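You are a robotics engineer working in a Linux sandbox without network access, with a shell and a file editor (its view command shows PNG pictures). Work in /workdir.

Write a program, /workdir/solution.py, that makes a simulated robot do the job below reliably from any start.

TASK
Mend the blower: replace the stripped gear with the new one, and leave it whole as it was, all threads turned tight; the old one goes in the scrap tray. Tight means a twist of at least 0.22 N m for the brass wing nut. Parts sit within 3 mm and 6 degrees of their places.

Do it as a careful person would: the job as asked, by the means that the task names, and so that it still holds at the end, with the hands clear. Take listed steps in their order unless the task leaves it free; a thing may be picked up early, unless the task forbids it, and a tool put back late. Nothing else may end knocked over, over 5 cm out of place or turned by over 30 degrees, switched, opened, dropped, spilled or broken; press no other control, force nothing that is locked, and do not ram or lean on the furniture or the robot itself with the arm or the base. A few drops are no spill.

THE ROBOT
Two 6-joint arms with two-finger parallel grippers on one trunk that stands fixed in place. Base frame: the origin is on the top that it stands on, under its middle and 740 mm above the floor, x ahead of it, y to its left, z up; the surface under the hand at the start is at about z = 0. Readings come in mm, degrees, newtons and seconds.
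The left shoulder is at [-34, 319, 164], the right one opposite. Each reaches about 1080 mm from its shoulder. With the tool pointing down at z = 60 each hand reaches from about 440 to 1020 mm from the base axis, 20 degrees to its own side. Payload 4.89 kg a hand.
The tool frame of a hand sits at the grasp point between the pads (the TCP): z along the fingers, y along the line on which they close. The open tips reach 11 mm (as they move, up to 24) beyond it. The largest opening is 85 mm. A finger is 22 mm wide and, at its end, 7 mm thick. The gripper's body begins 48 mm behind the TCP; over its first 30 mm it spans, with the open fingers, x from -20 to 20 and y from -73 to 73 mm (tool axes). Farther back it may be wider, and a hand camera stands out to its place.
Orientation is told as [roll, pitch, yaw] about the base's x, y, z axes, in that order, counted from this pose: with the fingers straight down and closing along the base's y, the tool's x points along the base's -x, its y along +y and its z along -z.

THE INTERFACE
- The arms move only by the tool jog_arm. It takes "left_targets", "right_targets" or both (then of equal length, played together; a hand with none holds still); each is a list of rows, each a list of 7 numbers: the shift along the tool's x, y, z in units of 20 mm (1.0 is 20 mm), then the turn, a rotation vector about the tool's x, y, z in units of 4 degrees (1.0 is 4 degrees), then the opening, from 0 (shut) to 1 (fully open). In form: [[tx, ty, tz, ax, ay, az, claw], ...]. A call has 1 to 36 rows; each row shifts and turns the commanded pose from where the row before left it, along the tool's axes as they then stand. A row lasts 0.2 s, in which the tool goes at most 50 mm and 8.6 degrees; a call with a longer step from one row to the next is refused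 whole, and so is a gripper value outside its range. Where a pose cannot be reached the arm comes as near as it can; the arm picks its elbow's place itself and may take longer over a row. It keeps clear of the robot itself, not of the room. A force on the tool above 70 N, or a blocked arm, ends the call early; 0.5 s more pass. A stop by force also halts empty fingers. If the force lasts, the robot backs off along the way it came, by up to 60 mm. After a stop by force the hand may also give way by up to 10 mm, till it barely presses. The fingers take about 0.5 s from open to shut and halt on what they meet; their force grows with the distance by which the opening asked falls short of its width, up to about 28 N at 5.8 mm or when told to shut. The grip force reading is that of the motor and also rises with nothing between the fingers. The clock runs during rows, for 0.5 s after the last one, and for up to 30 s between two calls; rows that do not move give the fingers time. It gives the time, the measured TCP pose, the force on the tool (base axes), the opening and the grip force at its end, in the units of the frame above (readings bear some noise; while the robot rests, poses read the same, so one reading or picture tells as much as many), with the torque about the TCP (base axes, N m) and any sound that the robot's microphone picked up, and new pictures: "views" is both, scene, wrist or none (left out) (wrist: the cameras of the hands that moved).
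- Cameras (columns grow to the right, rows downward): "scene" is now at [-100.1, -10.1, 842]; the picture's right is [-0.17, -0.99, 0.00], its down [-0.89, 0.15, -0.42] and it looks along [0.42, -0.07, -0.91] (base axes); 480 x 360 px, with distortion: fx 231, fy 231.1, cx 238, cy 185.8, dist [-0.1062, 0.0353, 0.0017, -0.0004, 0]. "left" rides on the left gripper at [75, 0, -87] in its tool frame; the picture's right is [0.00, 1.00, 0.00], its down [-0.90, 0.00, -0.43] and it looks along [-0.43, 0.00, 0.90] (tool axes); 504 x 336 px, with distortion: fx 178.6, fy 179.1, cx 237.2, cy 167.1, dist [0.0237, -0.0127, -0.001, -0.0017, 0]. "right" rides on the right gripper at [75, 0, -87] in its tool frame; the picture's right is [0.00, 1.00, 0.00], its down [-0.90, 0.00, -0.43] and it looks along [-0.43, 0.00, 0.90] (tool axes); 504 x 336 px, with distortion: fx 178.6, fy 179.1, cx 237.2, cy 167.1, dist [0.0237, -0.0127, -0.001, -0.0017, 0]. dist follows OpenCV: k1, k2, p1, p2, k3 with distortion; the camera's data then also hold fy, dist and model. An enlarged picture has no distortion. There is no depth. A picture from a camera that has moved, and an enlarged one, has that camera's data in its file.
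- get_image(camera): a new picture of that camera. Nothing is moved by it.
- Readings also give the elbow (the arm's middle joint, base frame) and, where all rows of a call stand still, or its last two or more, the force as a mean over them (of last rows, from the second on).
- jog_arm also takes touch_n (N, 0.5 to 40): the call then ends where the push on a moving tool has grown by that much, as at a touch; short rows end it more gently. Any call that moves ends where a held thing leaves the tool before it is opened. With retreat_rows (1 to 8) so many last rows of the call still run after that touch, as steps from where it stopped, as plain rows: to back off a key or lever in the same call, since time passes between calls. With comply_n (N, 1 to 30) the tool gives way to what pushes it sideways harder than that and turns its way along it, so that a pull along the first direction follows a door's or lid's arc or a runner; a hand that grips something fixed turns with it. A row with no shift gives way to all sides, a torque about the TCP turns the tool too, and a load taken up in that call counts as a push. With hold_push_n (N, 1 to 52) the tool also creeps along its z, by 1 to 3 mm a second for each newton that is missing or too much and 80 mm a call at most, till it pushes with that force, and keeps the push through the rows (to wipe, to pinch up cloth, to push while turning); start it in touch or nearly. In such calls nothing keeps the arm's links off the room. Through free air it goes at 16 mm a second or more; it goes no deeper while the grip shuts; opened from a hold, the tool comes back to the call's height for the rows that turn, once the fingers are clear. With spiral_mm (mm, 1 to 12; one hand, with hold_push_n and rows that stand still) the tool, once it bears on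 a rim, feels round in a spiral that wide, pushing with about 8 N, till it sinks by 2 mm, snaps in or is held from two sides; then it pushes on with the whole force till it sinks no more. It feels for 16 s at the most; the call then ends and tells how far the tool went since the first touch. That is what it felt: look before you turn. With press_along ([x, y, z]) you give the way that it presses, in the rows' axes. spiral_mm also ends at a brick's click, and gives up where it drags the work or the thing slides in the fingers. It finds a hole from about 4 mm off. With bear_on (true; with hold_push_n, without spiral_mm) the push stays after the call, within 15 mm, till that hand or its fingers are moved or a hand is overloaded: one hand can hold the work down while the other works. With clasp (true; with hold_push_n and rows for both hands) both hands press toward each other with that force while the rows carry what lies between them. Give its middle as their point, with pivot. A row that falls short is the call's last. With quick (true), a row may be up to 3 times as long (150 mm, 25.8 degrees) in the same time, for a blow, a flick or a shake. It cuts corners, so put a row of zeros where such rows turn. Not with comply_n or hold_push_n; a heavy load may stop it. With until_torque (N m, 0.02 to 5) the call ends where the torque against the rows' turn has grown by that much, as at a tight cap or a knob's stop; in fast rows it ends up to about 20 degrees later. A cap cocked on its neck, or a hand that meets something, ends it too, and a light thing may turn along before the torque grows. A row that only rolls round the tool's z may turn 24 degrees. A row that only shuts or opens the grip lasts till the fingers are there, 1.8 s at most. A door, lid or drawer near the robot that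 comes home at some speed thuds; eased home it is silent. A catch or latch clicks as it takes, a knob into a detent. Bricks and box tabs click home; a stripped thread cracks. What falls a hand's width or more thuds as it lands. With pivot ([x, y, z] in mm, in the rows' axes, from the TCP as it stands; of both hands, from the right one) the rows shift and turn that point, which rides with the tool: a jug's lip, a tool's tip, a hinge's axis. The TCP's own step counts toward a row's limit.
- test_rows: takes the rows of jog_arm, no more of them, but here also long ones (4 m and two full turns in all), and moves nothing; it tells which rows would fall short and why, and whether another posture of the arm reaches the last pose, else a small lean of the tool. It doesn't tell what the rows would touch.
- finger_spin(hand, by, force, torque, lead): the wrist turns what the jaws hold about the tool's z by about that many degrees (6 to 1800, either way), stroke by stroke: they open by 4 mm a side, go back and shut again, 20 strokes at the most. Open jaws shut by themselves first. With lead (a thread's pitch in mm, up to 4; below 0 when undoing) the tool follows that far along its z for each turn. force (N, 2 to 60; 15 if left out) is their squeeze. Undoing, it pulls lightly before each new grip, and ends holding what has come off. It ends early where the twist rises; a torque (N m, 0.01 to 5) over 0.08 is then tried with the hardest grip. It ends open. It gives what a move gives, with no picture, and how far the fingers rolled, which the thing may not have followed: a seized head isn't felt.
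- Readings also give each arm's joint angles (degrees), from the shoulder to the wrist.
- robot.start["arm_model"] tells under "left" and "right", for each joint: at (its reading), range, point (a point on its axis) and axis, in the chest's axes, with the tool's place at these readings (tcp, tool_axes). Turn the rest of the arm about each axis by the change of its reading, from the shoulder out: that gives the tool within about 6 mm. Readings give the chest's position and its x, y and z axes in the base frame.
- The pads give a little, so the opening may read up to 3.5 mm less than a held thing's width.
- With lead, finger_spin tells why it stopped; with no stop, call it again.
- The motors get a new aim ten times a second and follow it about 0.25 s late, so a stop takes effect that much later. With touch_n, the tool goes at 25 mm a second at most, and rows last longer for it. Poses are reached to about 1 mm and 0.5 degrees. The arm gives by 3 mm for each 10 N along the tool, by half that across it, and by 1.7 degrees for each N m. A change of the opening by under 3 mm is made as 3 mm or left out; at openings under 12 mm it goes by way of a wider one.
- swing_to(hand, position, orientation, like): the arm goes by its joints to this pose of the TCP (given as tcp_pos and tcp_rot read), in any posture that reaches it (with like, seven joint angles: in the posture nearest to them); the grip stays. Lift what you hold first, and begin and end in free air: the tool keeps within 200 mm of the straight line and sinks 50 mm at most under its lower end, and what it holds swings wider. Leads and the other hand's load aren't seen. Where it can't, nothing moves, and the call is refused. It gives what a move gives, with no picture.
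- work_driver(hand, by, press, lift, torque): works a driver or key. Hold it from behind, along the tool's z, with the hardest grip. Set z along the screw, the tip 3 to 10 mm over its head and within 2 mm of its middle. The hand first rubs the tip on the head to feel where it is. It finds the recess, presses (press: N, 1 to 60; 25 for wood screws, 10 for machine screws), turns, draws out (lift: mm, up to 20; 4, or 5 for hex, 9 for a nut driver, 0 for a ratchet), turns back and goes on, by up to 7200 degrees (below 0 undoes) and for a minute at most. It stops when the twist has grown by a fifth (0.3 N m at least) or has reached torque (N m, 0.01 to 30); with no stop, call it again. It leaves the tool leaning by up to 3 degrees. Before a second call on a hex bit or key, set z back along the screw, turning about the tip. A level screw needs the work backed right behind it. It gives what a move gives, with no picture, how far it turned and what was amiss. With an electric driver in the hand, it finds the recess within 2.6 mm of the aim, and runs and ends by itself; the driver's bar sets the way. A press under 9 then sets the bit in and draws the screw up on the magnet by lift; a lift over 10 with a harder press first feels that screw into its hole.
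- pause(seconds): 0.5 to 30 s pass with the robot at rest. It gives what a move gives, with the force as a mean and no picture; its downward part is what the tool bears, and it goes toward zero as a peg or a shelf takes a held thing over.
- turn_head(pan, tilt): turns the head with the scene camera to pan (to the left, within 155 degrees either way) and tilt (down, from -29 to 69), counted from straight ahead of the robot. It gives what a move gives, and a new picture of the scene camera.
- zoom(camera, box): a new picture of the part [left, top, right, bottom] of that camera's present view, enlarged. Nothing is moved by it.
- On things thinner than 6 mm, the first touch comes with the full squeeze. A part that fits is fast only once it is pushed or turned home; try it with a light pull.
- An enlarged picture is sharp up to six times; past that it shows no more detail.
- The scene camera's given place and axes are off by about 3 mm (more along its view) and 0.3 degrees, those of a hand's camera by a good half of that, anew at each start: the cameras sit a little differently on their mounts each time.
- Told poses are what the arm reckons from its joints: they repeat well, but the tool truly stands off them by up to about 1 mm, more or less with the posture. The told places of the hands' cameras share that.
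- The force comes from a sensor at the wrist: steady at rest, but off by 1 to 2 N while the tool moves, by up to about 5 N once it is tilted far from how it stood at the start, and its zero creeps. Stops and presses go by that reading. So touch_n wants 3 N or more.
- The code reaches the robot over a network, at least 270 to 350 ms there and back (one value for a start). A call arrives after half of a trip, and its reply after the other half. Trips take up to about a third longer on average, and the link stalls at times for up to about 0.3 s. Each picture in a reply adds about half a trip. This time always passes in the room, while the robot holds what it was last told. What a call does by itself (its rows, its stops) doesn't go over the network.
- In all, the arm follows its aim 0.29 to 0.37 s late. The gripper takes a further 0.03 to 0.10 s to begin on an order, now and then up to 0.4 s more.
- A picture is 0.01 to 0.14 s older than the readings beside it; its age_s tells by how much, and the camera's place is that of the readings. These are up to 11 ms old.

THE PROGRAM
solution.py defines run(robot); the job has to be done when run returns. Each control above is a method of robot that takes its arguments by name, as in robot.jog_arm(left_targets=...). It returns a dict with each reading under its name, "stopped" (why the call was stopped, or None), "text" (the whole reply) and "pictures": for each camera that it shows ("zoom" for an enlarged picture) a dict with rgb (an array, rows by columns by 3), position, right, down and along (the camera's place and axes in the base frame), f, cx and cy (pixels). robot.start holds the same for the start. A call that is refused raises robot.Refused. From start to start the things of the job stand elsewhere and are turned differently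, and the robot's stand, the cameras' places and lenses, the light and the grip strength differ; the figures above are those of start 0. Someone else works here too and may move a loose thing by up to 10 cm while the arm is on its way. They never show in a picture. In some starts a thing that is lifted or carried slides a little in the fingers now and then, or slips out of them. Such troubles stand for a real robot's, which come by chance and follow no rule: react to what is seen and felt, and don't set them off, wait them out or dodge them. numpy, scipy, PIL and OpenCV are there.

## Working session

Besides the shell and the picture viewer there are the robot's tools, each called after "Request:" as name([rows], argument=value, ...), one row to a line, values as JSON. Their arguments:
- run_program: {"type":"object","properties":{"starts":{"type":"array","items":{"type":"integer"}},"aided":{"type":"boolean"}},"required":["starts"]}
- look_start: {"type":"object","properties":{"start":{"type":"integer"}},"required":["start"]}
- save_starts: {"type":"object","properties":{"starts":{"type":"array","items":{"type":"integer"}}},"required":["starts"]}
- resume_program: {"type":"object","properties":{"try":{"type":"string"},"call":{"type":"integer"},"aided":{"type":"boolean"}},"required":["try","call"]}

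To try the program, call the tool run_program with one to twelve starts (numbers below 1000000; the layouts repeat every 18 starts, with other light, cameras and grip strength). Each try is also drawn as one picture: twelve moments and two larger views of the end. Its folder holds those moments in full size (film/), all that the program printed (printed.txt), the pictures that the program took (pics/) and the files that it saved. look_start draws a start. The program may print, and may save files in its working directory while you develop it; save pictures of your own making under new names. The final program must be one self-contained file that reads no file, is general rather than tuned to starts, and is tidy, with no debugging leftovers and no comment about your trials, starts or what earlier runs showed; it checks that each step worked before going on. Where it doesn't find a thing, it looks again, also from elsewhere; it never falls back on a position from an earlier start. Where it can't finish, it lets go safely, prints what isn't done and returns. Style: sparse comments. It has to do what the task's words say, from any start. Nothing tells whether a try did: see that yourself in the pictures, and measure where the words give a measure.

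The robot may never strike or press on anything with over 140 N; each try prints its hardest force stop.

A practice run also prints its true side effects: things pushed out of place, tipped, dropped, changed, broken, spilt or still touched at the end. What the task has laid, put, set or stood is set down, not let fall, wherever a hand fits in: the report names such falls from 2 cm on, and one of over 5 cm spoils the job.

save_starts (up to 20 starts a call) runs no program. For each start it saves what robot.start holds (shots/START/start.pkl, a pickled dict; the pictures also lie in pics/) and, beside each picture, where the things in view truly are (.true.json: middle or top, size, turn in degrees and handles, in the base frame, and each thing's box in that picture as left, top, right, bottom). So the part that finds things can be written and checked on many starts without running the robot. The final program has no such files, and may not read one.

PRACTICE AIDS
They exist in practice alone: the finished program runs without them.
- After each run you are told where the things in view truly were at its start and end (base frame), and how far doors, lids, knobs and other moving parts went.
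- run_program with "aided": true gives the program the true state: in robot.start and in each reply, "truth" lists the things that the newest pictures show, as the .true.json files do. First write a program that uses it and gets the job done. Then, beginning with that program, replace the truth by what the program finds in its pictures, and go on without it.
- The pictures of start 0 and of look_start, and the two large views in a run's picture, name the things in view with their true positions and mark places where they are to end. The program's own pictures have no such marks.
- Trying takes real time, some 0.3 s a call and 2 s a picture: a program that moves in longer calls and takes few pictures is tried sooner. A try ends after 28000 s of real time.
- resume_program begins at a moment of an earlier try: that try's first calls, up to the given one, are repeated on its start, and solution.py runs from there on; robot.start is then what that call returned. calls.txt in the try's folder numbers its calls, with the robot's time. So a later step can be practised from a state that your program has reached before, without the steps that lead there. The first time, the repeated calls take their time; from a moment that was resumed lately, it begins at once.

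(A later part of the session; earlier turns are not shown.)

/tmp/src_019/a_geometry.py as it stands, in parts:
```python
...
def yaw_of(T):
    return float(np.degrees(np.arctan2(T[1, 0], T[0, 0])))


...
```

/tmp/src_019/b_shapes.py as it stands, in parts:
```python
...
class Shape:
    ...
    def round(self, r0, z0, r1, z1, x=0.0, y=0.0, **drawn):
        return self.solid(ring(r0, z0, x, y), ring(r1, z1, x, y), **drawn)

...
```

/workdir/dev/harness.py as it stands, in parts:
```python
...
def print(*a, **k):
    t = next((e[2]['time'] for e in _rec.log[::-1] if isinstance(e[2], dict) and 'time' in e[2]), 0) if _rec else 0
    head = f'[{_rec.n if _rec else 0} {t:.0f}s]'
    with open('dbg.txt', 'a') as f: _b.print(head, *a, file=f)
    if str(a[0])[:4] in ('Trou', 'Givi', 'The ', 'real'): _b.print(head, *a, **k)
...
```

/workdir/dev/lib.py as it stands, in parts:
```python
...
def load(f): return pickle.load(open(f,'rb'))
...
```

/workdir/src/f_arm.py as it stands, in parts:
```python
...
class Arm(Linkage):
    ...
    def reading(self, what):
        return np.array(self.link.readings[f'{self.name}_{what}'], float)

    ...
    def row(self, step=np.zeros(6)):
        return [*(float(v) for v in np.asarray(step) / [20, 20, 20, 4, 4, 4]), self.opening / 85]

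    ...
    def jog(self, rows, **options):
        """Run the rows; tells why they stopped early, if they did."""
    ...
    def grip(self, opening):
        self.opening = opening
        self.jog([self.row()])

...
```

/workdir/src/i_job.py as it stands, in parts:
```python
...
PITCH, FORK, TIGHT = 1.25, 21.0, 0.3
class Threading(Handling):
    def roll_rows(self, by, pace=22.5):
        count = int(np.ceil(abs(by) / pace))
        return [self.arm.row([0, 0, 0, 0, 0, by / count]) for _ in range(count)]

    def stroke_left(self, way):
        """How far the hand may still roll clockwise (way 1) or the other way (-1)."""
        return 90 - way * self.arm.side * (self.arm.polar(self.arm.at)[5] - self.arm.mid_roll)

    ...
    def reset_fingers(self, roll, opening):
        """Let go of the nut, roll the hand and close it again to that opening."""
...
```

```bash
cd /workdir; for s in 216 217 220 226 227 232 233; do echo == $s; grep -a -i "twist" runs/020_start$s/dbg.txt | cut -c1-200 | tail -22; done
```

```text
== 216
[241 572s]    twist -50.9 [-0.3 -0.2  0.5] [ 0.04 -0.05 -0.02] 20.7 None
[242 574s]    twist -54.2 [-1.1 -0.2  0.2] [ 0.03 -0.15 -0.03] 20.7 None
[243 576s]    twist -58.0 [-0.6 -0.1  0.3] [ 0.02 -0.09 -0.03] 20.7 None
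[244 577s]    twist -61.2 [-0.4 -0.4  0.6] [ 0.06 -0.1  -0.02] 20.7 None
[245 579s]    twist -64.8 [ 0.  -0.2  0.5] [ 0.06 -0.09  0.06] 22.1 None
[246 581s]    twist -68.0 [-0.5 -0.3  0.5] [ 0.06 -0.08  0.1 ] 22.1 None
[247 583s]    twist -71.5 [-0.4 -0.1  0.3] [ 0.01 -0.04  0.17] 22.4 None
[248 585s]    twist -74.1 [-0.6  0.2  0.4] [-0.03 -0.08 -0.03] 21.1 None
[249 587s]    twist -77.1 [-0.7 -0.1  0.4] [ 0.03 -0.07  0.26] 21.1 None
[250 588s]    twist -78.7 [-0.5 -0.5  0.2] [ 0.06 -0.02  0.31] 21.1 None
[251 590s]    twist -80.8 [-0.6 -0.8  0.6] [ 0.15 -0.09  0.35] 21.1 None
[251 590s]   twists [ 0.   -0.01 -0.02 -0.02 -0.01  0.07  0.11  0.18 -0.02  0.27  0.32  0.36] -0.01 21.1
== 217
[256 642s]    twist -30.7 [-0.1 -0.1  0.3] [-0.03  0.    0.01] 21.6 None
[257 644s]    twist -34.2 [-0.1 -0.3  0.4] [-0.01  0.01 -0.03] 21.6 None
[258 646s]    twist -37.9 [ 0.2 -0.4  0.1] [ 0.05 -0.01 -0.01] 21.6 None
[259 649s]    twist -41.0 [ 0.3 -0.6 -0.1] [0.05 0.06 0.01] 20.9 None
[260 651s]    twist -44.7 [ 0.1 -0.6  0.2] [0.05 0.   0.02] 20.9 None
[261 653s]    twist -48.6 [ 0.2 -0.3  0.3] [0.03 0.01 0.02] 20.9 None
[262 655s]    twist -51.5 [ 0.1 -0.3 -0.2] [-0.01  0.02  0.18] 22.4 None
[263 658s]    twist -54.0 [-0.1 -0.4  0.6] [ 0.05 -0.04  0.03] 20.9 None
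[264 659s]    twist -57.1 [ 0.  -0.6  0.7] [0.05 0.01 0.23] 22.4 None
[265 661s]    twist -58.4 [-0.1  0.1  0.9] [0.07 0.09 0.5 ] 22.4 None
[266 664s]    twist -61.2 [ 0.2 -0.6 -0.5] [0.07 0.02 0.07] 21.6 stopped in row 4 (left hand): the held thing left the tool; the commanded pose is now the measured one
[267 666s]    twist -63.9 [-0.6 -0.1  0.5] [0.18 0.06 0.55] 22.9 None
[268 668s]    twist -65.7 [-0.5  0.   1. ] [0.24 0.1  0.63] 22.9 None
[268 668s]   twists [ 0.   -0.01 -0.05 -0.03 -0.01  0.    0.    0.16  0.01  0.21  0.48  0.05  0.53  0.61] 0.02 22.9
== 220
[243 627s]    twist 25.8 [-0.7 -1.7 -0.1] [ 0.24 -0.11  0.02] 21.1 None
[244 629s]    twist 22.1 [-0.9 -1.  -0.1] [ 0.16 -0.13  0.01] 21.1 None
[245 631s]    twist 18.8 [-0.1 -1.1 -0.5] [ 0.1  -0.06  0.02] 21.1 None
[246 633s]    twist 15.2 [-1.  -1.2 -0.3] [ 0.17 -0.14  0.02] 20.5 None
[247 635s]    twist 11.9 [-0.2 -0.8 -0.4] [ 0.13 -0.02  0.04] 20.5 None
[248 637s]    twist 8.5 [-0.7 -1.4 -0.3] [ 0.21 -0.11  0.15] 21.6 None
[249 640s]    twist 4.9 [-1.2 -0.8 -0.3] [ 0.13 -0.16  0.02] 21.1 None
[250 642s]    twist 1.4 [-1.  -0.5 -0.2] [ 0.07 -0.14  0.05] 22.0 None
[251 645s]    twist -2.5 [-0.9 -0.7 -0.2] [ 0.1  -0.11  0.03] 22.4 None
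[252 647s]    twist -5.7 [-1.1 -1.1  0.1] [ 0.17 -0.15  0.01] 22.4 None
[253 649s]    twist -9.4 [-0.6 -0.9 -0.1] [ 0.15 -0.09  0.05] 20.9 None
[254 651s]    twist -12.6 [-0.5 -1.4 -0.1] [ 0.19 -0.07  0.21] 22.4 None
[255 653s]    twist -14.0 [-1.5 -1.  -0.1] [ 0.09 -0.23  0.57] 22.9 None
[256 655s]    twist -15.6 [ 0.5 -2.8  0.3] [ 0.14 -0.24  0.83] 23.1 None
[256 655s]   twists [ 0.    0.   -0.01  0.    0.    0.02  0.13  0.    0.03  0.01 -0.01  0.03  0.19  0.55  0.81] 0.02 23.1
== 226
[281 653s]    twist -5.7 [-0.4  0.1  0.4] [-0.02 -0.05 -0.01] 21.3 None
[282 654s]    twist -2.5 [-0.2  0.7  0.2] [-0.1  -0.03  0.  ] 21.3 None
[283 656s]    twist 1.0 [-0.1 -0.2  0.5] [ 0.02 -0.01  0.01] 21.3 None
[284 658s]    twist 4.4 [0.9 0.9 0.6] [-0.07 -0.09  0.04] 22.0 None
[285 660s]    twist 8.2 [-0.3  0.4  0.2] [-0.05 -0.03  0.  ] 21.3 None
[286 662s]    twist 11.6 [-0.1  0.2  0.7] [-0.03 -0.06  0.02] 21.7 None
[287 664s]    twist 14.9 [0.  0.1 0.4] [-0.02  0.    0.  ] 21.3 None
[288 667s]    twist 18.6 [0.  0.5 0.2] [-0.08  0.01 -0.01] 20.3 None
[289 668s]    twist 22.0 [-0.3  0.3  0.8] [-0.05 -0.04  0.01] 20.3 None
[290 670s]    twist 25.2 [-0.4  0.4  0.3] [-0.05 -0.05  0.15] 22.4 None
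[291 673s]    twist 26.8 [ 0.  -0.5  0.5] [-0.02 -0.01  0.45] 22.4 None
[292 674s]    twist 28.6 [1.6 1.8 0.4] [ 0.09 -0.05  0.57] 22.4 None
[292 674s]   twists [ 0.   -0.01  0.    0.01  0.04  0.    0.02  0.   -0.01  0.01  0.15  0.45  0.57] 0.0 22.4
== 227
[266 666s]    twist 102.2 [ 0.1 -1.4 -0.3] [0.2  0.03 0.01] 21.1 None
[267 667s]    twist 98.4 [-0.3 -1.2 -0.3] [ 0.17 -0.04  0.01] 21.1 None
[268 669s]    twist 95.3 [-1.2 -1.6 -0.1] [ 0.25 -0.05  0.01] 21.1 None
[269 672s]    twist 91.6 [ 0.2 -1.3 -0.2] [0.19 0.03 0.  ] 20.5 None
[270 673s]    twist 88.3 [-0.4 -1.2 -0.4] [0.19 0.03 0.02] 20.8 None
[271 675s]    twist 84.8 [-0.2 -1.1 -0.3] [ 0.18 -0.03  0.15] 22.4 None
[272 678s]    twist 81.2 [-0.8 -1.3  0.3] [0.25 0.05 0.02] 20.8 None
[273 680s]    twist 77.5 [-0.5 -1.5 -0.3] [0.24 0.01 0.06] 22.1 None
[274 682s]    twist 73.9 [-0.4 -1.3 -0.8] [ 0.16 -0.06  0.01] 22.8 None
[275 684s]    twist 70.7 [-0.2 -1.4 -0.3] [ 0.19 -0.04  0.02] 22.8 None
[276 686s]    twist 68.0 [-0.2 -1.3 -0.3] [ 0.22 -0.05  0.47] 22.4 None
[277 687s]    twist 65.0 [-0.4  0.  -0.8] [ 0.14 -0.05  0.07] 21.4 stopped in row 4 (left hand): the held thing left the tool; the commanded pose is now the measured one
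[278 689s]    twist 62.3 [ 0.4 -1.4 -0.1] [ 0.26 -0.02  0.48] 22.8 None
[279 691s]    twist 60.7 [-0.3 -1.8 -0.1] [0.04 0.12 0.7 ] 22.8 None
[279 691s]   twists [ 0.    0.    0.    0.   -0.01  0.01  0.14  0.01  0.05  0.    0.01  0.46  0.06  0.47  0.69] 0.01 22.8
== 232
[232 560s]    twist -8.4 [0.  0.1 0.8] [-0.02  0.    0.  ] 21.7 None
[233 562s]    twist -11.8 [0.1 0.3 0.7] [-0.08  0.07  0.01] 21.7 None
[234 564s]    twist -15.4 [-0.9  0.   0.9] [-0.04  0.06  0.02] 20.7 None
[235 566s]    twist -19.0 [-1.2 -1.7  0.4] [-0.1   0.07  0.05] 21.3 None
[236 567s]    twist -22.4 [-0.5 -4.   0.2] [-0.06  0.06  0.14] 22.0 None
[237 570s]    twist -26.0 [-1.4  0.   0.7] [-0.02  0.04  0.03] 20.7 None
[238 572s]    twist -29.7 [-2.9 -0.1  0.8] [-0.03  0.09  0.05] 22.0 None
[239 574s]    twist -33.0 [-2.7  0.2  0.7] [-0.03  0.06  0.04] 21.7 None
[240 576s]    twist -35.7 [-3.7 -2.8  1.3] [0.12 0.17 0.5 ] 22.4 None
[241 578s]    twist -38.2 [-0.9  0.9  0.8] [-0.07  0.01  0.13] 22.8 stopped in row 4 (left hand): the held thing left the tool; the commanded pose is now the measured one
[242 580s]    twist -40.7 [-0.8  1.3  1.7] [0.12 0.09 0.73] 22.0 None
[243 581s]    twist -41.9 [0.  0.5 0.6] [-0.04  0.02  0.1 ] 23.2 stopped in row 2 (left hand): the held thing left the tool; the commanded pose is now the measured one
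[244 582s]    twist -44.6 [-0.2 -0.3  0.6] [-0.33 -0.18  0.69] 22.8 None
[245 584s]    twist -46.6 [ 0.3 -1.1  0.5] [0.01 0.01 0.72] 23.2 None
[245 584s]   twists [ 0.   -0.02 -0.01  0.    0.03  0.12  0.01  0.03  0.02  0.48  0.11  0.71  0.08  0.67  0.7 ] 0.02 23.2
== 233
[242 578s]    twist -16.0 [-0.2  0.1  0.1] [ 0.   -0.02  0.01] 21.1 None
[243 580s]    twist -19.6 [-0.6  0.4  0.6] [-0.06 -0.07  0.01] 21.1 None
[244 582s]    twist -23.0 [-1.5 -1.9  1. ] [-0.04 -0.02  0.04] 21.6 None
[245 584s]    twist -26.3 [-1.6 -0.5  1.1] [ 0.04 -0.01  0.03] 20.9 None
[246 586s]    twist -30.2 [-2.2 -1.5  0.2] [-0.1  -0.01  0.05] 21.1 None
[247 588s]    twist -33.6 [-1.3 -0.4  0.6] [ 0.04 -0.03  0.02] 22.0 None
[248 590s]    twist -36.9 [-2.4 -1.6  0.3] [-0.04 -0.01  0.04] 22.0 None
[249 592s]    twist -40.6 [-3.5 -0.9  0.9] [-0.01 -0.01  0.1 ] 21.6 None
[250 595s]    twist -44.2 [-0.4 -0.2  0.2] [ 0.04 -0.03  0.01] 22.4 None
[251 596s]    twist -47.6 [-2.  -1.2  0. ] [-0.03 -0.02  0.04] 22.4 None
[252 599s]    twist -51.0 [-0.8 -0.2  0.3] [ 0.04 -0.09  0.01] 23.7 None
[253 600s]    twist -54.5 [-3.8  0.   0.7] [-0.03  0.04  0.17] 22.4 None
[254 602s]    twist -55.5 [-4.5 -3.3  0.4] [-0.05  0.07  0.57] 22.4 None
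[255 604s]    twist -57.4 [-4.7  1.1  2. ] [0.13 0.15 0.76] 22.8 None
[255 604s]   twists [ 0.   -0.01 -0.01  0.02  0.01  0.03  0.    0.02  0.08 -0.01  0.02 -0.01  0.15  0.55  0.74] 0.02 22.8
```

```bash
cd /workdir; ls runs/020_start220; cat runs/020_start220/printed.txt | head -40; sed -n 225,262p runs/020_start220/calls.txt | cut -c1-220; cat dev/harness.py; cat dev/build.py
```

```text
calls.txt
dbg.txt
film
film.png
log.pkl
pics
printed.txt
solution.py
[281 700s] The blower is mended.
[283 706s] real 1247 cpu 48
225 545.1 s jog_arm
226 550.4 s jog_arm
227 554.6 s jog_arm
228 559.3 s jog_arm
229 562.3 s jog_arm
230 567.0 s jog_arm
231 570.3 s jog_arm
232 575.0 s jog_arm
233 579.7 s jog_arm
234 584.9 s jog_arm
235 589.4 s jog_arm
236 594.5 s jog_arm
237 600.7 s jog_arm
238 605.5 s jog_arm
239 612.0 s jog_arm
240 617.1 s jog_arm
241 622.1 s jog_arm
242 625.2 s jog_arm
243 627.1 s jog_arm
244 628.9 s jog_arm
245 630.8 s jog_arm
246 633.3 s jog_arm
247 635.1 s jog_arm
248 637.0 s jog_arm
249 639.7 s jog_arm
250 642.2 s jog_arm
251 644.8 s jog_arm
252 646.7 s jog_arm
253 649.3 s jog_arm
254 651.1 s jog_arm
255 653.0 s jog_arm
256 654.9 s jog_arm
257 656.4 s jog_arm
258 658.9 s jog_arm
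259 659.3 s zoom
260 660.6 s zoom
261 663.7 s test_rows
262 667.0 s jog_arm


# ================= dev harness
import pickle as _pk, time as _time, os as _os, traceback as _tb
_real_run = run
class _Rec:
    def __init__(s, robot):
        s.robot, s.Refused, s.log, s.past, s.n = robot, robot.Refused, [], [], 0
        s.start = robot.start
        if REPLAY:
            old = _inflate(_pk.load(open(REPLAY[0], 'rb'))); s.start = old[0][2]; s.past = old[1:REPLAY[1] + 1]
        s.log.append(('start', {}, s.start))
    def __getattr__(s, name):
        def call(**k):
            s.n += 1
            if s.past:
                n0, k0, r = s.past.pop(0)
                assert n0 == name, ('replay diverged', s.n, n0, name)
                s.log.append((n0, k0, r))
            else:
                try: r = getattr(s.robot, name)(**k)
                except s.Refused as e: r = e
                s.log.append((name, k, r if isinstance(r, dict) else str(r)))
            if not isinstance(r, dict): raise s.Refused(str(r))
            return r
        return call
import builtins as _b
_rec = None
def print(*a, **k):
    t = next((e[2]['time'] for e in _rec.log[::-1] if isinstance(e[2], dict) and 'time' in e[2]), 0) if _rec else 0
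    head = f'[{_rec.n if _rec else 0} {t:.0f}s]'
    with open('dbg.txt', 'a') as f: _b.print(head, *a, file=f)
    if str(a[0])[:4] in ('Trou', 'Givi', 'The ', 'real'): _b.print(head, *a, **k)
def run(robot):
    global _rec
    np.set_printoptions(precision=2, suppress=True, linewidth=200)
    _rec = _Rec(robot); t0 = _time.time()
    try: _real_run(_rec)
    except Exception: print('Trouble BUG', _tb.format_exc())
    finally:
        for _, _, r in _rec.log:
            if isinstance(r, dict):
                for p in (r.get('pictures') or {}).values():
                    if isinstance(p.get('rgb'), np.ndarray): p['png'] = cv2.imencode('.png', p.pop('rgb'))[1].tobytes()
        _pk.dump(_rec.log, open('log.pkl', 'wb'))
        print('real', round(_time.time() - t0), 'cpu', round(_time.process_time()))
def _inflate(log):
    for _, _, r in log:
        if isinstance(r, dict):
            for p in (r.get('pictures') or {}).values():
                if 'png' in p: p['rgb'] = cv2.imdecode(np.frombuffer(p.pop('png'), np.uint8), 1)
    return log
"""build.py [final | dev] [extra.py] [log.pkl N]"""
import glob, sys, re
a=sys.argv[1:]
src=''.join(open(f).read() for f in sorted(glob.glob('/workdir/src/*.py')))
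if a[0]=='final':
    src=''.join(l for l in src.splitlines(True) if not l.rstrip().endswith('#dbg'))
else:
    rest=a[1:]
    if rest and rest[0].endswith('.py'): src+='\n\n'+open(rest.pop(0)).read()
    src+='\nREPLAY = %r\n'%((rest[0],int(rest[1])) if rest else None,)+open('/workdir/dev/harness.py').read()
open('/workdir/solution.py','w').write(src)
compile(src,'solution.py','exec'); print(len(src.splitlines()),'lines')
```

```bash
cd /workdir; for d in runs/01[2-9]_* runs/020_*; do f=$d/dbg.txt; [ -f $f ] && echo "$(basename $d) $(grep -a 'twists' $f | tail -1 | sed 's/.*twists//' | tr -s ' ' | cut -c1-170)"; done
```

```text
015_start183  [0. 0.05 0.1 0.17 0.14 0.19 0.23 0.24 0.21 0.41 0.35] -0.02 41.9
015_start188  [0. 0.12 0.14 0.14 0.27 0.25 0.31 0.32] 0.02 41.6
015_start189  [0. 0.07 0.08 0.15 0.02 0.18 0.1 0.23 0.35 0.44] 0.0 41.6
015_start191  [0. 0.07 0.1 0.11 0.13 0.25 0.08 0.15 0.15 0.38 0.27 0.28 0.41 0.26 0.44 0.32] 0.01 42.0
015_start194  [0. 0.08 0.07 0.08 0.23 0.14 0.21 0.18 0.25 0.27 0.34 0.35] 0.01 41.7
015_start195 
016_start195  [ 0. 0. -0.01 -0.01 0.02 0.01 0. 0.01 0.01 0.11 0.52 0.54] -0.01 22.8
016_start198  [ 0. -0.01 -0.01 -0.01 0. 0.11 0.16 0.15 0.29 0.32 0.33] 0.01 20.1
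016_start199  [ 0. -0.01 0. 0.01 0.13 0.15 0.26 0.29 0.33 0.36] 0.0 20.0
016_start200  [ 0. -0.02 -0.04 -0.03 0.01 0.11 -0.01 -0.02 -0.01 -0.04 0.52 0.51] 0.01 22.9
016_start202 
016_start203  [ 0. 0. -0.01 -0.02 0.09 0.14 0.23 0.29 0.34 0.38] 0.02 20.3
016_start204  [0. 0.01 0.01 0.01 0.02 0.02 0.04 0.02 0.03 0.11 0. 0.12 0.55 0.67] -0.01 23.6
016_start205 
016_start208  [ 0. -0.02 0.01 -0.01 0.03 0.11 0.17 0.19 0.19 0.26 0.33 0.33] 0.0 20.8
016_start211  [0. 0.02 0.04 0.03 0.04 0.01 0.04 0.13 0.02 0.03 0.01 0.04 0.01 0.17 0.32 0.61] -0.02 23.6
016_start214  [ 0. 0. -0.02 -0.01 0. 0.1 -0.02 0.01 0.22 0.35 0.38] 0.03 20.3
016_start215 
017_start0 
017_start1 
017_start10 
017_start11 
017_start12 
017_start13 
017_start2 
017_start3 
017_start5 
017_start6 
017_start8 
017_start9 
018_start14  [ 0. -0.01 0.05 0.07 0.02 0.08 0.03 0.1 0.03 0.07 0.51 0.05 0.48 0.72] -0.01 23.2
018_start16  [0. 0.01 0.01 0. 0.01 0.03 0.18 0.25 0.03 0.41 0.11 0.48 0.54] 0.01 22.4
018_start4 
018_start7 
019_start11  [ 0. -0.02 0. -0.01 -0.01 0.01 0.21 0.29 0.33 0.37] -0.01 20.0
019_start2  [ 0. 0. -0.01 -0.01 0.11 0.17 0.25 0.3 0.33] 0.0 19.2
019_start22  [ 0. -0.01 -0.03 0.05 0.11 0.25 0.27 0.32 0.34] 0.01 20.0
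019_start25  [ 0. -0.01 0.01 -0.02 0.03 0.07 0. 0.05 -0.01 0.05 0.05 -0.01 0. -0.01 0.13 0.57 0.71] 0.02 23.5
019_start35  [ 0. -0.03 -0.01 -0.02 -0.01 0. 0.04 0.2 0.25 -0.01 0. -0.01 -0.01 0.08 0.56 0.71] 0.0 23.6
019_start4  [ 0. -0.01 -0.01 -0.02 0.14 0.15 0.14 0.29 0.32 0.37] -0.01 19.9
019_start7  [ 0. -0.01 -0.01 0.03 0.06 -0.01 0.04 0.01 0.04 0.06 0.01 0.11 0.53 0.66] 0.01 23.1
019_start9  [ 0. 0. -0.02 -0.01 0.07 -0.02 0.04 0. 0. -0.01 -0.01 0.07 0.52 0.66] 0.0 23.3
020_start216  [ 0. -0.01 -0.02 -0.02 -0.01 0.07 0.11 0.18 -0.02 0.27 0.32 0.36] -0.01 21.1
020_start217  [ 0. -0.01 -0.05 -0.03 -0.01 0. 0. 0.16 0.01 0.21 0.48 0.05 0.53 0.61] 0.02 22.9
020_start219  [ 0. 0. -0.01 -0.01 0.01 0.05 0.12 0.25 0.26 0.29 0.33 0.36] 0.0 19.9
020_start220  [ 0. 0. -0.01 0. 0. 0.02 0.13 0. 0.03 0.01 -0.01 0.03 0.19 0.55 0.81] 0.02 23.1
020_start222  [0. 0.01 0. 0.03 0.12 0.17 0.15 0.27 0.3 0.35] 0.0 20.5
020_start223  [0. 0. 0. 0. 0.03 0.11 0.16 0.29 0.31 0.34] -0.02 20.4
020_start226  [ 0. -0.01 0. 0.01 0.04 0. 0.02 0. -0.01 0.01 0.15 0.45 0.57] 0.0 22.4
020_start227  [ 0. 0. 0. 0. -0.01 0.01 0.14 0.01 0.05 0. 0.01 0.46 0.06 0.47 0.69] 0.01 22.8
020_start228  [ 0. -0.03 -0.02 -0.02 0.01 0.08 0.13 0.21 0.27 0.32 0.29 0.37 0.43] 0.01 20.7
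020_start230  [ 0. -0.01 0. 0.04 -0.02 0.02 0.06 0.27 0.35 0.42] 0.01 20.8
020_start232  [ 0. -0.02 -0.01 0. 0.03 0.12 0.01 0.03 0.02 0.48 0.11 0.71 0.08 0.67 0.7 ] 0.02 23.2
020_start233  [ 0. -0.01 -0.01 0.02 0.01 0.03 0. 0.02 0.08 -0.01 0.02 -0.01 0.15 0.55 0.74] 0.02 22.8
```

```bash
cd /workdir; cat dev/x_slip.py | head -60; cat dev/lib.py; ls shots | head -3; ls shots/0 shots/0/pics; python - <<'E'
import json,glob
f=glob.glob('/workdir/shots/0/pics/*scene*.true.json')[0]
print(json.dumps(json.load(open(f)))[:3000])
E
```

```text
_jog, _run0, _box = Arm.jog, run, {}
def _slipjog(self, rows, **options):
    part = self.held
    if part and self.opening == 0 and self.gap > 3 and not part.astray and _box['left'].get(part.name, 0) > 0 and not (part.name == 'wing nut' and part in _box['job'].blower.parts):
        hits = np.nonzero(_box['rng'].random(len(rows)) < 1 / 55)[0]
        if len(hits) and 'hold_push_n' not in options:
            if hits[0]:
                stopped = _jog(self, rows[:hits[0]], **options)
                if stopped: return stopped
            _box['left'][part.name] -= 1
            print('Trouble DROP', part.name, np.round((inv(_box['job'].blower.pose) @ self.at @ self.hold)[:3, 3]))
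            self.opening = min(85, self.gap + 9)
            _jog(self, [self.row()] * 3)
            self.opening = 0
            return _jog(self, [self.row()] * 2) or _jog(self, rows[hits[0]:], **options)
    return _jog(self, rows, **options)
Arm.jog = _slipjog
_init = Job.__init__
def _init2(self, robot):
    _init(self, robot)
    rng = np.random.default_rng(int(robot.start['pictures']['scene']['rgb'].astype(np.int64).sum()) % 100000)
    _box.update(job=self, rng=rng, left={p.name: int(rng.random() < (0.4 if p is self.cover else 0.75)) for p in self.parts})
Job.__init__ = _init2
_file = Bench.file
def _file2(self, part, pose):
    for e in _rec.log[::-1][:4]:
        for t in (e[2].get('truth', []) if isinstance(e[2], dict) else []):
            if t['name'].endswith(part.name):
                print('truth', part.name, 'err', np.round(apply(pose, part.middle) - np.array(t.get('centre') or t.get('top')), 1), 'true tilt', t.get('tilt'), 'found', round(tilt_of(pose)))
                return _file(self, part, pose)
    return _file(self, part, pose)
Bench.file = _file2
import glob, pickle, json, sys, time
for _f in sorted(glob.glob('/workdir/src/*.py')): exec(compile(open(_f).read(), _f, 'exec'))
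def load(f): return pickle.load(open(f,'rb'))
def truths(i):
    T={}
    for f in glob.glob(f'/workdir/shots/{i}/pics/*.true.json'):
        for t in json.load(open(f))['things']: T[t['name']]=t
    return T
def sheet(ims,cols,out='/tmp/m.png'):
    ims=[i if i.ndim==3 else np.dstack([i]*3) for i in ims]
    h=max(i.shape[0] for i in ims); w=max(i.shape[1] for i in ims)
    W=np.zeros((h*((len(ims)+cols-1)//cols),w*cols,3),np.uint8)
    for k,i in enumerate(ims): W[h*(k//cols):h*(k//cols)+i.shape[0],w*(k%cols):w*(k%cols)+i.shape[1]]=i
    cv2.imwrite(out,W)
def overlay(p,items,up=1,gamma=0.65):
    im=cv2.resize((255*(p.rgb/max(np.percentile(p.rgb,99.5),1)).clip(0,1)**gamma).astype(np.uint8)[...,::-1],None,fx=up,fy=up,interpolation=cv2.INTER_CUBIC)
    for shape,T in items:
        _,uv,_=p.trace(shape,T,700)
        for u,v in (uv+0.5)*up-0.5: cv2.circle(im,(int(round(u)),int(round(v))),1 if up>1 else 0,(255,0,255),-1)
    return im
def label(im,t):
    im=np.ascontiguousarray(im); cv2.putText(im,t,(4,16),0,0.5,(0,255,255),1); return im
def loadlog(d):
    log=load(d if d.endswith('.pkl') else f'/workdir/runs/{d}/log.pkl')
    for _,_,r in log:
        if isinstance(r,dict):
            for p in (r.get('pictures') or {}).values():
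                if 'png' in p: p['rgb']=cv2.imdecode(np.frombuffer(p.pop('png'),np.uint8),1)
    return log
np.set_printoptions(precision=2, suppress=True, linewidth=200)
def sightings(pattern='*'):
    for f in sorted(glob.glob(f'/workdir/dev/h/{pattern}.pkl')):
        recs=load(f)
        for r in recs:
            r['run']=f.split('/')[-1][:-4]; sc=Shape(); sc.solids=r['solids']; r['pic']=Picture(r['data'],r['mount'],sc)
        yield from recs
def part_named(n): return {'cover':make_cover,'wing nut':make_nut,'crank':make_crank}.get(n,lambda:make_gear(n,'gold' if 'new' in n else 'brown',.5 if 'new' in n else .35))()
def blower_of(r): return Blower({part_named(n):l for n,l in r['parts'].items()})
0
1
10
shots/0:
pics
start.pkl

shots/0/pics:
000_left.json
000_left.png
000_left.true.json
000_right.json
000_right.png
000_right.true.json
000_scene.json
000_scene.png
000_scene.true.json
{"time_s": 0.0, "things": [{"name": "blower housing", "centre": [225.0, -198.0, 58.0], "size": [248.0, 171.0, 116.0], "yaw": -84.0, "tilt": 0, "foot_top_z": [0.0, 116.0], "box": [235, 176, 295, 218]}, {"name": "new gear", "centre": [290.0, -424.0, 13.0], "size": [49.0, 49.0, 25.0], "yaw": -108.0, "tilt": 0, "foot_top_z": [0.0, 25.0], "box": [315, 169, 328, 180]}, {"name": "crank wheel", "centre": [226.0, -274.0, 97.0], "size": [74.0, 74.0, 86.0], "yaw": -84.0, "tilt": 0, "foot_top_z": [54.0, 141.0]}, {"name": "gear cover", "centre": [222.0, -237.0, 92.0], "size": [172.0, 96.0, 20.0], "yaw": -84.0, "tilt": 0, "foot_top_z": [82.0, 102.0], "box": [259, 171, 307, 205]}, {"name": "hand crank", "centre": [230.0, -317.0, 153.0], "size": [104.0, 22.0, 62.0], "yaw": -84.0, "tilt": 3, "foot_top_z": [120.0, 187.0], "box": [294, 164, 328, 183]}, {"name": "brass wing nut", "centre": [221.0, -217.0, 113.0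], "size": [42.0, 19.0, 21.0], "yaw": -84.0, "tilt": 0, "foot_top_z": [102.0, 123.0], "box": [275, 182, 287, 189]}, {"name": "scrap tray", "top": [327.0, 320.0, 4.0], "size": [120.0, 90.0], "yaw": -90.0}, {"name": "leaflet", "centre": [598.0, -369.0, 133.0], "size": [420.0, 193.0, 265.0], "yaw": -86.0, "tilt": 0, "foot_top_z": [0.0, 265.0], "box": [241, 55, 348, 145]}]}
```

```bash
cd /workdir; cat src/a_geometry.py src/c_parts.py; sed -n '/stroke/,$p' runs/020_start220/dbg.txt | tail -45 | cut -c1-230
```

```text
"""Replace the stripped gear of the forge blower and put the blower together again."""
import functools
import itertools

import cv2
import numpy as np
from scipy.optimize import minimize
from scipy.spatial.distance import cdist
from scipy.spatial.transform import Rotation

# ---------------------------------------------------------------- frames (mm, degrees)

UP = np.array([0.0, 0.0, 1.0])
FLIP = np.diag([-1.0, 1.0, -1.0, 1.0])


def frame(x=0.0, y=0.0, z=0.0, yaw=0.0, pitch=0.0, roll=0.0):
    angles = np.radians([yaw, pitch, roll])
    (cy, cp, cr), (sy, sp, sr) = np.cos(angles), np.sin(angles)
    return np.array([[cy * cp, cy * sp * sr - sy * cr, cy * sp * cr + sy * sr, x],
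                     [sy * cp, sy * sp * sr + cy * cr, sy * sp * cr - cy * sr, y],
                     [-sp, cp * sr, cp * cr, z],
                     [0, 0, 0, 1]])


def inv(T):
    out = np.eye(4)
    out[:3, :3] = T[:3, :3].T
    out[:3, 3] = -T[:3, :3].T @ T[:3, 3]
    return out


def apply(T, points):
    return np.asarray(points, float) @ T[:3, :3].T + T[:3, 3]


def nudged(T, step):
    """T shifted (mm) and turned (rotation vector, degrees) in its own axes."""
    D = np.eye(4)
    D[:3, :3] = Rotation.from_rotvec(step[3:], degrees=True).as_matrix()
    D[:3, 3] = step[:3]
    return T @ D


def step_between(A, B):
    D = inv(A) @ B
    return np.r_[D[:3, 3], Rotation.from_matrix(D[:3, :3]).as_rotvec(degrees=True)]


def raised(T, dz):
    return frame(z=dz) @ T


def yaw_of(T):
    return float(np.degrees(np.arctan2(T[1, 0], T[0, 0])))


def tilt_of(T):
    return float(np.degrees(np.arccos(np.clip(T[2, 2], -1, 1))))


def wrap(angle, period=360.0):
    return (angle + period / 2) % period - period / 2


def norm(v):
    return float(np.linalg.norm(v))


def unit(v):
    return v / np.maximum(np.linalg.norm(v, axis=-1, keepdims=True), 1e-9)


def attitudes(step, period, most_tilt):
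    """Rotations about step degrees apart, for a shape that repeats round its z with that period."""
    return [frame(yaw=toward, pitch=tilt) @ frame(yaw=yaw - toward)
            for tilt in np.linspace(0, most_tilt, round(most_tilt / step) + 1)
            for toward in np.linspace(0, 360, max(1, round(360 * np.sin(np.radians(tilt)) / step)), endpoint=False)
            for yaw in np.linspace(0, period, max(2, round(period / step)), endpoint=False)]


# ---------------------------------------------------------------- the things of the job
# The blower's frame stands on the table under the stud, with x toward the crank's shaft.

SHAFT, PINION, NUT_DOWN, GEARING = 57.5, -37.5, 102.0, 28 / 18


def toothed(count, disc, tip, z0, z1, half):
    shape = Shape().round(disc, z0, disc, z1, foot=False, sides=False)
    side = np.array([[disc - 0.3, half], [tip - 2.2, 0.85 * half], [tip, 0.45]])
    plan = np.vstack([side * [1, -1], side[::-1]])
    tooth = Shape().solid(np.c_[plan, np.full(6, z0)], np.c_[plan, np.full(6, z1 - 1.2)], foot=False)
    for k in range(count):
        shape.add(tooth, frame(yaw=360 / count * k))
    return shape


def gear_shape():
    shape = toothed(18, 19.65, 24.73, 1, 12, 1.7).round(12.03, 12, 12.03, 25).line(ring(5.1, 25))
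    return shape.line(ring(5.1, 1), -UP).line(ring(19.65, 1), -UP)


def cover_shape():
    shape = Shape().box(-66, 106, -48, 48, 0, 4, 9, foot=False).box(-16.9, 72.6, -12.9, 12.9, 4, 20, 6.7)
    return shape.line(ring(4.6, 20)).line(ring(7.5, 20, SHAFT))


def nut_shape():
    x, z = np.array([[7, 2.5], [17.2, 6.2], [19.95, 12.7], [19.95, 21.2], [13.9, 21.2], [7, 13.6]]).T
    wing = Shape().solid(np.c_[x, np.full(6, -2.3), z], np.c_[x, np.full(6, 2.3), z])
    hub = Shape().round(9.7, 0, 7.57, 12.4).line(ring(4.2, 12.4)).line(ring(4.2, 0), -UP)
    return hub.add(wing).add(wing, frame(yaw=180))


def crank_shape():
    shape = Shape().box(-9.9, 9.9, -9.9, 9.9, 0, 17.65, 3.9).line(outline(-5.1, 5.1, -5.1, 5.1, 17.65))
    return shape.box(9, 91.3, -6.8, 6.8, 7.4, 13.1).barrel([(9.3, 15), (11, 36), (10.9, 53), (8.1, 62)], 83.4)


def walls(x0, x1, y0, y1, z0, z1, thick):
    shape = Shape().box(x0, x0 + thick, y0 + 4, y1 - 4, z0, z1).box(x1 - thick, x1, y0 + 4, y1 - 4, z0, z1)
    return shape.box(x0 + 4, x1 - 4, y0, y0 + thick, z0, z1).box(x0 + 4, x1 - 4, y1 - thick, y1, z0, z1)


def tray_shape():
    shape = Shape().add(walls(-63.5, 63.5, -48.5, 48.5, 0, 22.5, 3).box(-62, 62, -47, 47, 0, 3), drawn=False)
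    return shape.line(outline(-65, 65, -50, 50, 23.2, 8)).line(outline(-64, 64, -49, 49, 1, 8))


def leaflet_shape():
    face = np.array([[0, -210, 1], [0, 210, 1], [134, 210, 265], [134, -210, 265]])
    stand = Shape().solid(outline(1, 195, -209, 209, 0), outline(135, 140, -209, 209, 264))
    return Shape().line(face, normal=(-0.89, 0, 0.45)).add(stand, drawn=False)


def housing_shape(covered):
    shape = Shape().box(SHAFT - 4.46, SHAFT + 4.46, -4.46, 4.46, 124.6, 139.5, foot=None, top=False)
    shape.line(outline(SHAFT - 3.15, SHAFT + 3.15, -3.15, 3.15, 140.7)).round(6.9, 75, 6.9, 124.6, SHAFT, foot=None)
    shape.round(4, 53, 4, 114.5, foot=None, top=False).line(ring(3.15, 116))
    if not covered:
        shape.add(walls(-65, 105, -47, 47, 52, 80, 3), drawn=False)
        shape.line(outline(-66.3, 106, -47.6, 47.6, 81.5, 9)).line(outline(-61.5, 101.5, -43.1, 43.1, 81.5, 5))
        shape.round(12.2, 66, 12.2, 75.2, SHAFT).line(ring(32.15, 66, SHAFT, n=36))
        shape.round(9.05, 66, 9.05, 79, PINION).line(ring(4.4, 79, PINION)).line(ring(12.15, 66, PINION))
    return shape


def fan_shape():
    mouth = ring(23, 0)[:, [2, 0, 1]] + [-143, 64.4, 23.3]
    shape = Shape().round(71, 0, 71, 45, -33.6, -3.3, foot=False, top=False, sides=False)
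    return shape.solid(mouth, mouth + [103, 0, 0], top=None)


def fingertip(gap):
    """How far the tips reach beyond the TCP."""
    return 11 + 57.15 * (np.sqrt(1 - ((gap / 2 - 5.2) / 57.15) ** 2) - 0.757)


def gripper_shape(gap):
    """What the gripper hides from its camera, in the tool's frame."""
    tip = fingertip(gap)
    finger = Shape().box(-11, 11, gap / 2, gap / 2 + 7, tip - 38, tip)
    finger.solid(outline(-8, 8, gap / 2 + 5, gap / 2 + 14, tip - 15), outline(-14, 14, gap / 2 + 2, gap / 2 + 24, tip - 44))
    finger.solid(outline(-14, 14, gap / 2 + 2, gap / 2 + 30, tip - 42), outline(-20, 20, 5, 73, -70))
    return Shape().box(-38, 38, -42, 42, -140, -62).add(finger).add(finger, frame(yaw=180))


class Thing:
    """Something that stands on the table; boxes (x0, x1, y0, y1, z0, z1) enclose it."""

    def __init__(self, name, shape, boxes, colour=None, period=360):
        self.name, self.shape, self.colour, self.period = name, shape, colour, period
        self.boxes = np.array(boxes, float)
        self.corners = np.array([c for box in self.boxes for c in itertools.product(box[:2], box[2:4], box[4:])])
        self.middle = (self.corners.min(0) + self.corners.max(0)) / 2
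        self.radius = np.linalg.norm((self.corners - self.middle)[:, :2], axis=1).max()
        self.rest = np.eye(4)
        self.pose, self.lost, self.astray = None, False, False

    def distances(self, balls):
        local = apply(inv(self.pose), balls[:, :3])[:, None]
        outside = np.maximum(self.boxes[:, 0::2] - local, local - self.boxes[:, 1::2])
        return np.linalg.norm(np.maximum(outside, 0), axis=2).min(1) - balls[:, 3]

    def alike(self, pose):
        return [pose @ frame(yaw=yaw) for yaw in range(0, 360, self.period)]


class Part(Thing):
    """A part of the blower.

    seat, draw: where it is set on, and how far it slides on. grip, width, opening, turns: how it is held when upright.
    sites: where it may be pinched when astray; the first is the middle of its colour, give or take spread.
    rolls: the other ways in which it can lie on the table. tumbles: how it may lie on other things.
    clarity: the evidence that a good picture of it gives.
    """

    def __init__(self, *thing, seat, draw, grip, width, opening, turns, balls, sites, rolls, tumbles, clarity,
                 spread=14, rest=np.eye(4)):
        super().__init__(*thing)
        self.seat, self.draw, self.clarity, self.rest = seat, draw, clarity, rest
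        self.grip, self.width, self.opening, self.turns, self.balls = grip, width, opening, turns, balls
        self.sites, self.tumbles, self.spread, self.fell = np.array(sites, float), tumbles, spread, None
        self.lies = [rest, *(raised(T, -apply(T, self.shape.corners)[:, 2].min()) for T in (frame(roll=r) for r in rolls))]

    def fills(self, gap):
        """Whether the fingers' gap tells of a proper grip; the pads give a little."""
        return -3.8 < gap - self.width < 2.5

    def grasp(self, turn, lean=0.0):
        """The tool's pose in the part's frame."""
        tips = raised(frame(*self.grip, yaw=turn, pitch=lean), 11 * abs(np.sin(np.radians(lean))))
        return tips @ FLIP @ frame(z=-fingertip(self.width))


class Blower(Thing):
    """The housing, with the parts that are on it now and their poses in its frame."""

    def __init__(self, parts):
        super().__init__('blower', None, [[-105, 38, -75, 90, 0, 46], [-143, -40, 41, 88, 0, 47], [-4, 4, -4, 4, 0, 116],
                                          [-66, 106, -48, 48, 0, 83], [50, 65, -7, 7, 0, 141]], 'green')
        self.parts, self.rough = parts, None
        self.update()

    def update(self):
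        covered = any(part.name == 'cover' for part in self.parts)
        self.shape, self.rough = housing_shape(covered), fan_shape().add(housing_shape(covered))
        for part, local in self.parts.items():
            if not (covered and 'gear' in part.name):
                # The crank may stand turned, so it doesn't serve to measure the housing.
                self.shape.add(part.shape, local, drawn=part.name != 'crank')
                self.rough.add(part.shape, local)
            if self.pose is not None:
                part.pose = self.pose @ local
        inside = Shape().box(-64, 104, -46, 46, 40, 82 if covered else 53, 8)
        self.rough.add(inside.round(35, 53, 35, 65.5, SHAFT).round(15, 53, 15, 65.5, PINION), drawn=False)


def chain(a, b, radius, n):
    """Balls (x, y, z, r) in a row, standing for something long."""
    return np.c_[np.linspace(a, b, n), np.full(n, float(radius))]


def make_leaflet():
    return Thing('leaflet', leaflet_shape(), [[z / 2, 195, -210, 210, 0, z + 22] for z in range(0, 265, 22)])


def make_tray():
    sides = [[-65, -61, -50, 50, 0, 24], [61, 65, -50, 50, 0, 24], [-65, 65, -50, -46, 0, 24], [-65, 65, 46, 50, 0, 24]]
    return Thing('scrap tray', tray_shape(), [[-65, 65, -50, 50, 0, 3], *sides], 'red', 180)


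def make_gear(name, colour, clarity):
    return Part(name, gear_shape(), [[-23, 23, -23, 23, 0, 25]], colour, 20, seat=frame(z=54), draw=62,
                grip=(0, 0, 14), width=24, opening=42, turns=range(0, 360, 20),
                balls=np.c_[ring(14, 12, n=6), np.full(6, 12)],
                sites=[(0, 0, 7), (0, 0, 18)], rolls=(90, 132, 180), tumbles=attitudes(13, 20, 180), clarity=clarity)


def make_cover():
    return Part('cover', cover_shape(), [[-66, 106, -48, 48, 0, 4], [-17, 73, -13, 13, 4, 20]], 'green', 360,
                seat=frame(z=82), draw=59, grip=(45, 0, 6.5), width=26, opening=47, turns=(0, 180),
                balls=np.vstack([chain([-52, y, 8], [92, y, 8], 18, 6) for y in (-32, 32)]),
                sites=[(22, 0, 12), (5, 0, 12), (42, 0, 12)], rolls=(), tumbles=attitudes(9, 360, 45), clarity=0.65,
                spread=50)


def make_nut():
    return Part('wing nut', nut_shape(), [[-21, 21, -9, 9, 0, 21]], 'gold', 180, seat=frame(z=110), draw=6,
                grip=(0, 0, 4.5), width=41.6, opening=52, turns=(90, 270), balls=chain([-12, 0, 11], [12, 0, 11], 11, 2),
                sites=[(0, 0, 8), (0, 0, 16)], rolls=(-105, 180), tumbles=attitudes(22, 180, 180), clarity=0.65)


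def make_crank():
    return Part('crank', crank_shape(), [[-10, 92, -10, 10, 0, 18], [72, 95, -12, 12, 0, 62]], 'brown', 360,
                seat=frame(SHAFT, 0, 124.7), draw=16, grip=(0, 0, 2.5), width=19.9, opening=44, turns=(0, 180),
                balls=np.vstack([chain([0, 0, 11], [84, 0, 11], 12, 6), chain([84, 0, 30], [84, 0, 52], 13, 2)]),
                sites=[(83.4, 0, 38), (45, 0, 11), (0, 0, 9)], rolls=(90, -90), tumbles=attitudes(15, 360, 180),
                clarity=0.65, rest=frame(z=0.8, pitch=5.3))
[217 511s]   stroke 63 [2.7 0.2 2.1] [ 0.03 -0.22  0.04] [309.7 142.4 136.7] 41.6 None
[219 519s]   stroke 180 [ 2.8 -0.4  1.9] [0.18 0.02 0.05] [309.4 142.  135.4] 41.6 None
[221 528s]   stroke 180 [ 3.6 -1.1 -0.5] [0.18 0.03 0.05] [309.6 142.3 134.2] 41.6 None
[223 536s]   stroke 180 [ 3.2 -0.9  1.7] [ 0.14 -0.01  0.04] [309.4 142.  134. ] 41.6 None
[225 545s]   stroke 180 [ 3.2 -0.2  2.1] [0.11 0.   0.07] [309.7 142.4 133.8] 41.6 None
[227 555s]   stroke 180 [ 3.6 -1.  -0.1] [ 0.11 -0.03  0.06] [309.5 142.1 132.6] 41.6 None
[229 562s]   stroke 180 [ 2.9 -0.7  2. ] [ 0.18 -0.03  0.08] [309.6 142.2 132.3] 41.6 None
[231 570s]   stroke 180 [ 4.1 -1.1 -0.3] [0.16 0.08 0.05] [309.5 142.2 131.4] 41.6 None
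[233 580s]   stroke 180 [ 3.  -1.   1.8] [ 0.16 -0.05  0.06] [309.6 142.6 131.3] 41.6 None
[235 589s]   stroke 180 [ 3.  -1.7 -0.4] [ 0.21 -0.09  0.06] [309.3 141.9 130.2] 41.6 None
[237 601s]   stroke 180 [ 3.7 -1.3  0. ] [ 0.15 -0.05  0.05] [309.4 142.3 129.8] 41.6 None
[239 612s]   stroke 180 [ 2.5 -1.3  2.4] [ 0.11 -0.16  0.08] [309.3 142.  129.7] 41.6 None
[241 622s]   stroke 180 [-0.3 -0.8  0.2] [ 0.14 -0.15 -0.1 ] [309.4 142.3 128.7] 41.6 stopped in row 20 (left hand): the torque grew by the amount asked; the commanded pose is now the measured one
[243 627s]    twist 25.8 [-0.7 -1.7 -0.1] [ 0.24 -0.11  0.02] 21.1 None
[244 629s]    twist 22.1 [-0.9 -1.  -0.1] [ 0.16 -0.13  0.01] 21.1 None
[245 631s]    twist 18.8 [-0.1 -1.1 -0.5] [ 0.1  -0.06  0.02] 21.1 None
[246 633s]    twist 15.2 [-1.  -1.2 -0.3] [ 0.17 -0.14  0.02] 20.5 None
[247 635s]    twist 11.9 [-0.2 -0.8 -0.4] [ 0.13 -0.02  0.04] 20.5 None
[248 637s]    twist 8.5 [-0.7 -1.4 -0.3] [ 0.21 -0.11  0.15] 21.6 None
[249 640s]    twist 4.9 [-1.2 -0.8 -0.3] [ 0.13 -0.16  0.02] 21.1 None
[250 642s]    twist 1.4 [-1.  -0.5 -0.2] [ 0.07 -0.14  0.05] 22.0 None
[251 645s]    twist -2.5 [-0.9 -0.7 -0.2] [ 0.1  -0.11  0.03] 22.4 None
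[252 647s]    twist -5.7 [-1.1 -1.1  0.1] [ 0.17 -0.15  0.01] 22.4 None
[253 649s]    twist -9.4 [-0.6 -0.9 -0.1] [ 0.15 -0.09  0.05] 20.9 None
[254 651s]    twist -12.6 [-0.5 -1.4 -0.1] [ 0.19 -0.07  0.21] 22.4 None
[255 653s]    twist -14.0 [-1.5 -1.  -0.1] [ 0.09 -0.23  0.57] 22.9 None
[256 655s]    twist -15.6 [ 0.5 -2.8  0.3] [ 0.14 -0.24  0.83] 23.1 None
[256 655s]   twists [ 0.    0.   -0.01  0.    0.    0.02  0.13  0.    0.03  0.01 -0.01  0.03  0.19  0.55  0.81] 0.02 23.1
[259 659s]   sight blower [ 0.08  0.02  0.03 -0.04 -0.01 -0.13] 0.43
[260 659s]   on blower wing nut [ -0.25   0.48  -9.07   1.01   1.02 -39.9 ] 0.65
[260 659s] choose crank blower ('left', 180, 0, 5)
[261 659s]   go left [458. -37. 113.] [ 38. 587. 190.  -5.  -2.  69.] 2 214
[263 667s]   sight crank [ 1.07 -0.64  0.03 -0.05 -0.04  0.01] 0.45
[266 674s]   sight crank [-0.38  0.17 -0.17  0.03  0.01 -0.11] 0.48
[268 678s]   gripped crank 20.0 [-0.4 -1.2  0.8] [ 0.15 -0.11  0.03] [ 0.23 -0.39 -0.43  0.07 -0.12 -0.32]
[270 681s]   held crank [ 0.78 -0.09 -0.59  0.61  1.22  0.48] 0.61 0 0 0 20.0
[271 681s]   go left [263. 109. 236.] [ 37. 350. 314.  -1.   0.  73.] 2 236
[273 685s]   held crank [-0.01 -0.1  -0.02  0.01 -0.02  0.06] 0.56 0 0 0 20.0
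[274 685s]   sight blower [-0.2   0.57  0.06  0.03 -0.06 -0.13] 0.67
[277 696s]   lowered crank 0.61 [-2.1 -1.7  0.9] [ 0.25 -0.06  0.01] [ 0.73 -0.15 -0.63  0.32  0.01 -0.18]
[280 700s]   sight blower [ 0.06 -0.14 -0.05  0.03 -0.01  0.2 ] 0.5
[281 700s]   on blower crank [ 0.07 -0.05  1.03  0.2   1.64 -0.3 ] 0.58
[281 700s] The blower is mended.
[282 700s]   go left [ 36. 255. 685.] [ 45. 100. 763.  -0.   0.  -0.] 2 685
[283 706s] real 1247 cpu 48
```

```bash
cd /workdir; cat > dev/x_tight.py <<'E'
def _truth(self, tag):
    r = self.link('get_image', camera=self.arm.name)
    for t in r.get('truth', []):
        if 'nut' in t['name'] or 'cover' in t['name'] or 'housing' in t['name']:
            print('     truth', tag, t['name'], t.get('centre'), t.get('yaw'), t.get('tilt'), {k: v for k, v in t.items() if k not in ('name', 'centre', 'yaw', 'tilt', 'box', 'size')})
def _tighten(self):
    arm, twists = self.arm, [0.0]
    _truth(self, 'before')
    self.reset_fingers(-65 if self.stroke_left(-1) > 45 else 115, FORK)
    while min(twists[-2:]) < TIGHT and len(twists) < 30:
        arm.jog(self.roll_rows(3.5 if twists[-1] < TIGHT / 2 else 2) + [arm.row()] * 3)
        twists.append(arm.reading('moment')[2] - arm.idle_twist)
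        print('   twist', round(yaw_of(arm.at), 1), arm.reading('ft_force'), arm.reading('moment'), arm.gap, self.link.readings['stopped'], self.link.readings['text'][-200:].replace('\n', ' '))
        _truth(self, '')
    self.link('zoom', camera=arm.name, box=[160, 130, 320, 270])
    print('   undo')
    arm.grip(52)
    arm.jog(self.roll_rows(-70) + [arm.row()] * 2)
    arm.grip(FORK)
    for k in range(22):
        arm.jog(self.roll_rows(-3.5) + [arm.row()] * 3)
        print('   back', round(yaw_of(arm.at), 1), arm.reading('ft_force'), arm.reading('moment'), arm.gap, self.link.readings['stopped'])
        _truth(self, '')
    raise SystemError('end of test')
Threading.tighten = _tighten
E
cp runs/020_start220/log.pkl /tmp/l220.pkl; python dev/build.py dev dev/x_tight.py /tmp/l220.pkl 241; head -3 runs/020_start220/calls.txt; grep -n "resume" -r dev/*.py | head
```

```text
2138 lines
1 2.4 s swing_to
2 5.0 s swing_to
3 6.4 s turn_head
```

Request:
resume_program(try="020_start220", call=241, aided=true)

```text
start 220: the program ran to its end; ended at 748 s after 74 calls; force stops 0; side effects: blower nut is still touched; picture: runs/021_start220/film.png
truly, at the start (base frame, mm): blower housing middle [328.0, 147.0, 58.0], turned -144.0 degrees; new gear middle [214.0, -368.0, 13.0], turned -89.0 degrees; crank wheel middle [263.0, 108.0, 97.0], turned -144.0 degrees; gear cover middle [293.0, 130.0, 92.0], turned -144.0 degrees; hand crank middle [228.0, 83.0, 153.0], turned -144.0 degrees; brass wing nut middle [310.0, 142.0, 113.0], turned -144.0 degrees; scrap tray top [327.0, 420.0, 4.0], turned -90.0 degrees; leaflet middle [645.0, -163.0, 133.0], turned -94.0 degrees; scrap tray middle [327.0, 420.0, 12.0], turned -90.0 degrees
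truly, at the end (base frame, mm): blower housing middle [328.0, 147.0, 58.0], turned -144.0 degrees; crank wheel middle [263.0, 108.0, 97.0], turned -144.0 degrees; gear cover middle [293.0, 130.0, 92.0], turned -144.0 degrees; hand crank middle [420.0, -59.0, 28.0], turned -149.0 degrees; brass wing nut middle [309.0, 142.0, 113.0], turned 75.0 degrees; stripped gear middle [328.0, 420.0, 17.0], turned -110.0 degrees; scrap tray top [327.0, 420.0, 4.0], turned -90.0 degrees; scrap tray middle [327.0, 420.0, 12.0], turned -90.0 degrees
[315 747s] Trouble BUG Traceback (most recent call last):
  File "solution.py", line 2124, in run
    try: _real_run(_rec)
         ~~~~~~~~~^^^^^^
  File "solution.py", line 2049, in run
    job.attempt(*steps[0][1:])
    ~~~~~~~~~~~^^^^^^^^^^^^^^^
  File "solution.py", line 2017, in attempt
    return step(part)
  File "solution.py", line 1971, in screw_on
    self.tighten()
    ~~~~~~~~~~~~^^
  File "solution.py", line 2083, in _tighten
    raise SystemError('end of test')
SystemError: end of test

[315 747s] real 288 cpu 30
```

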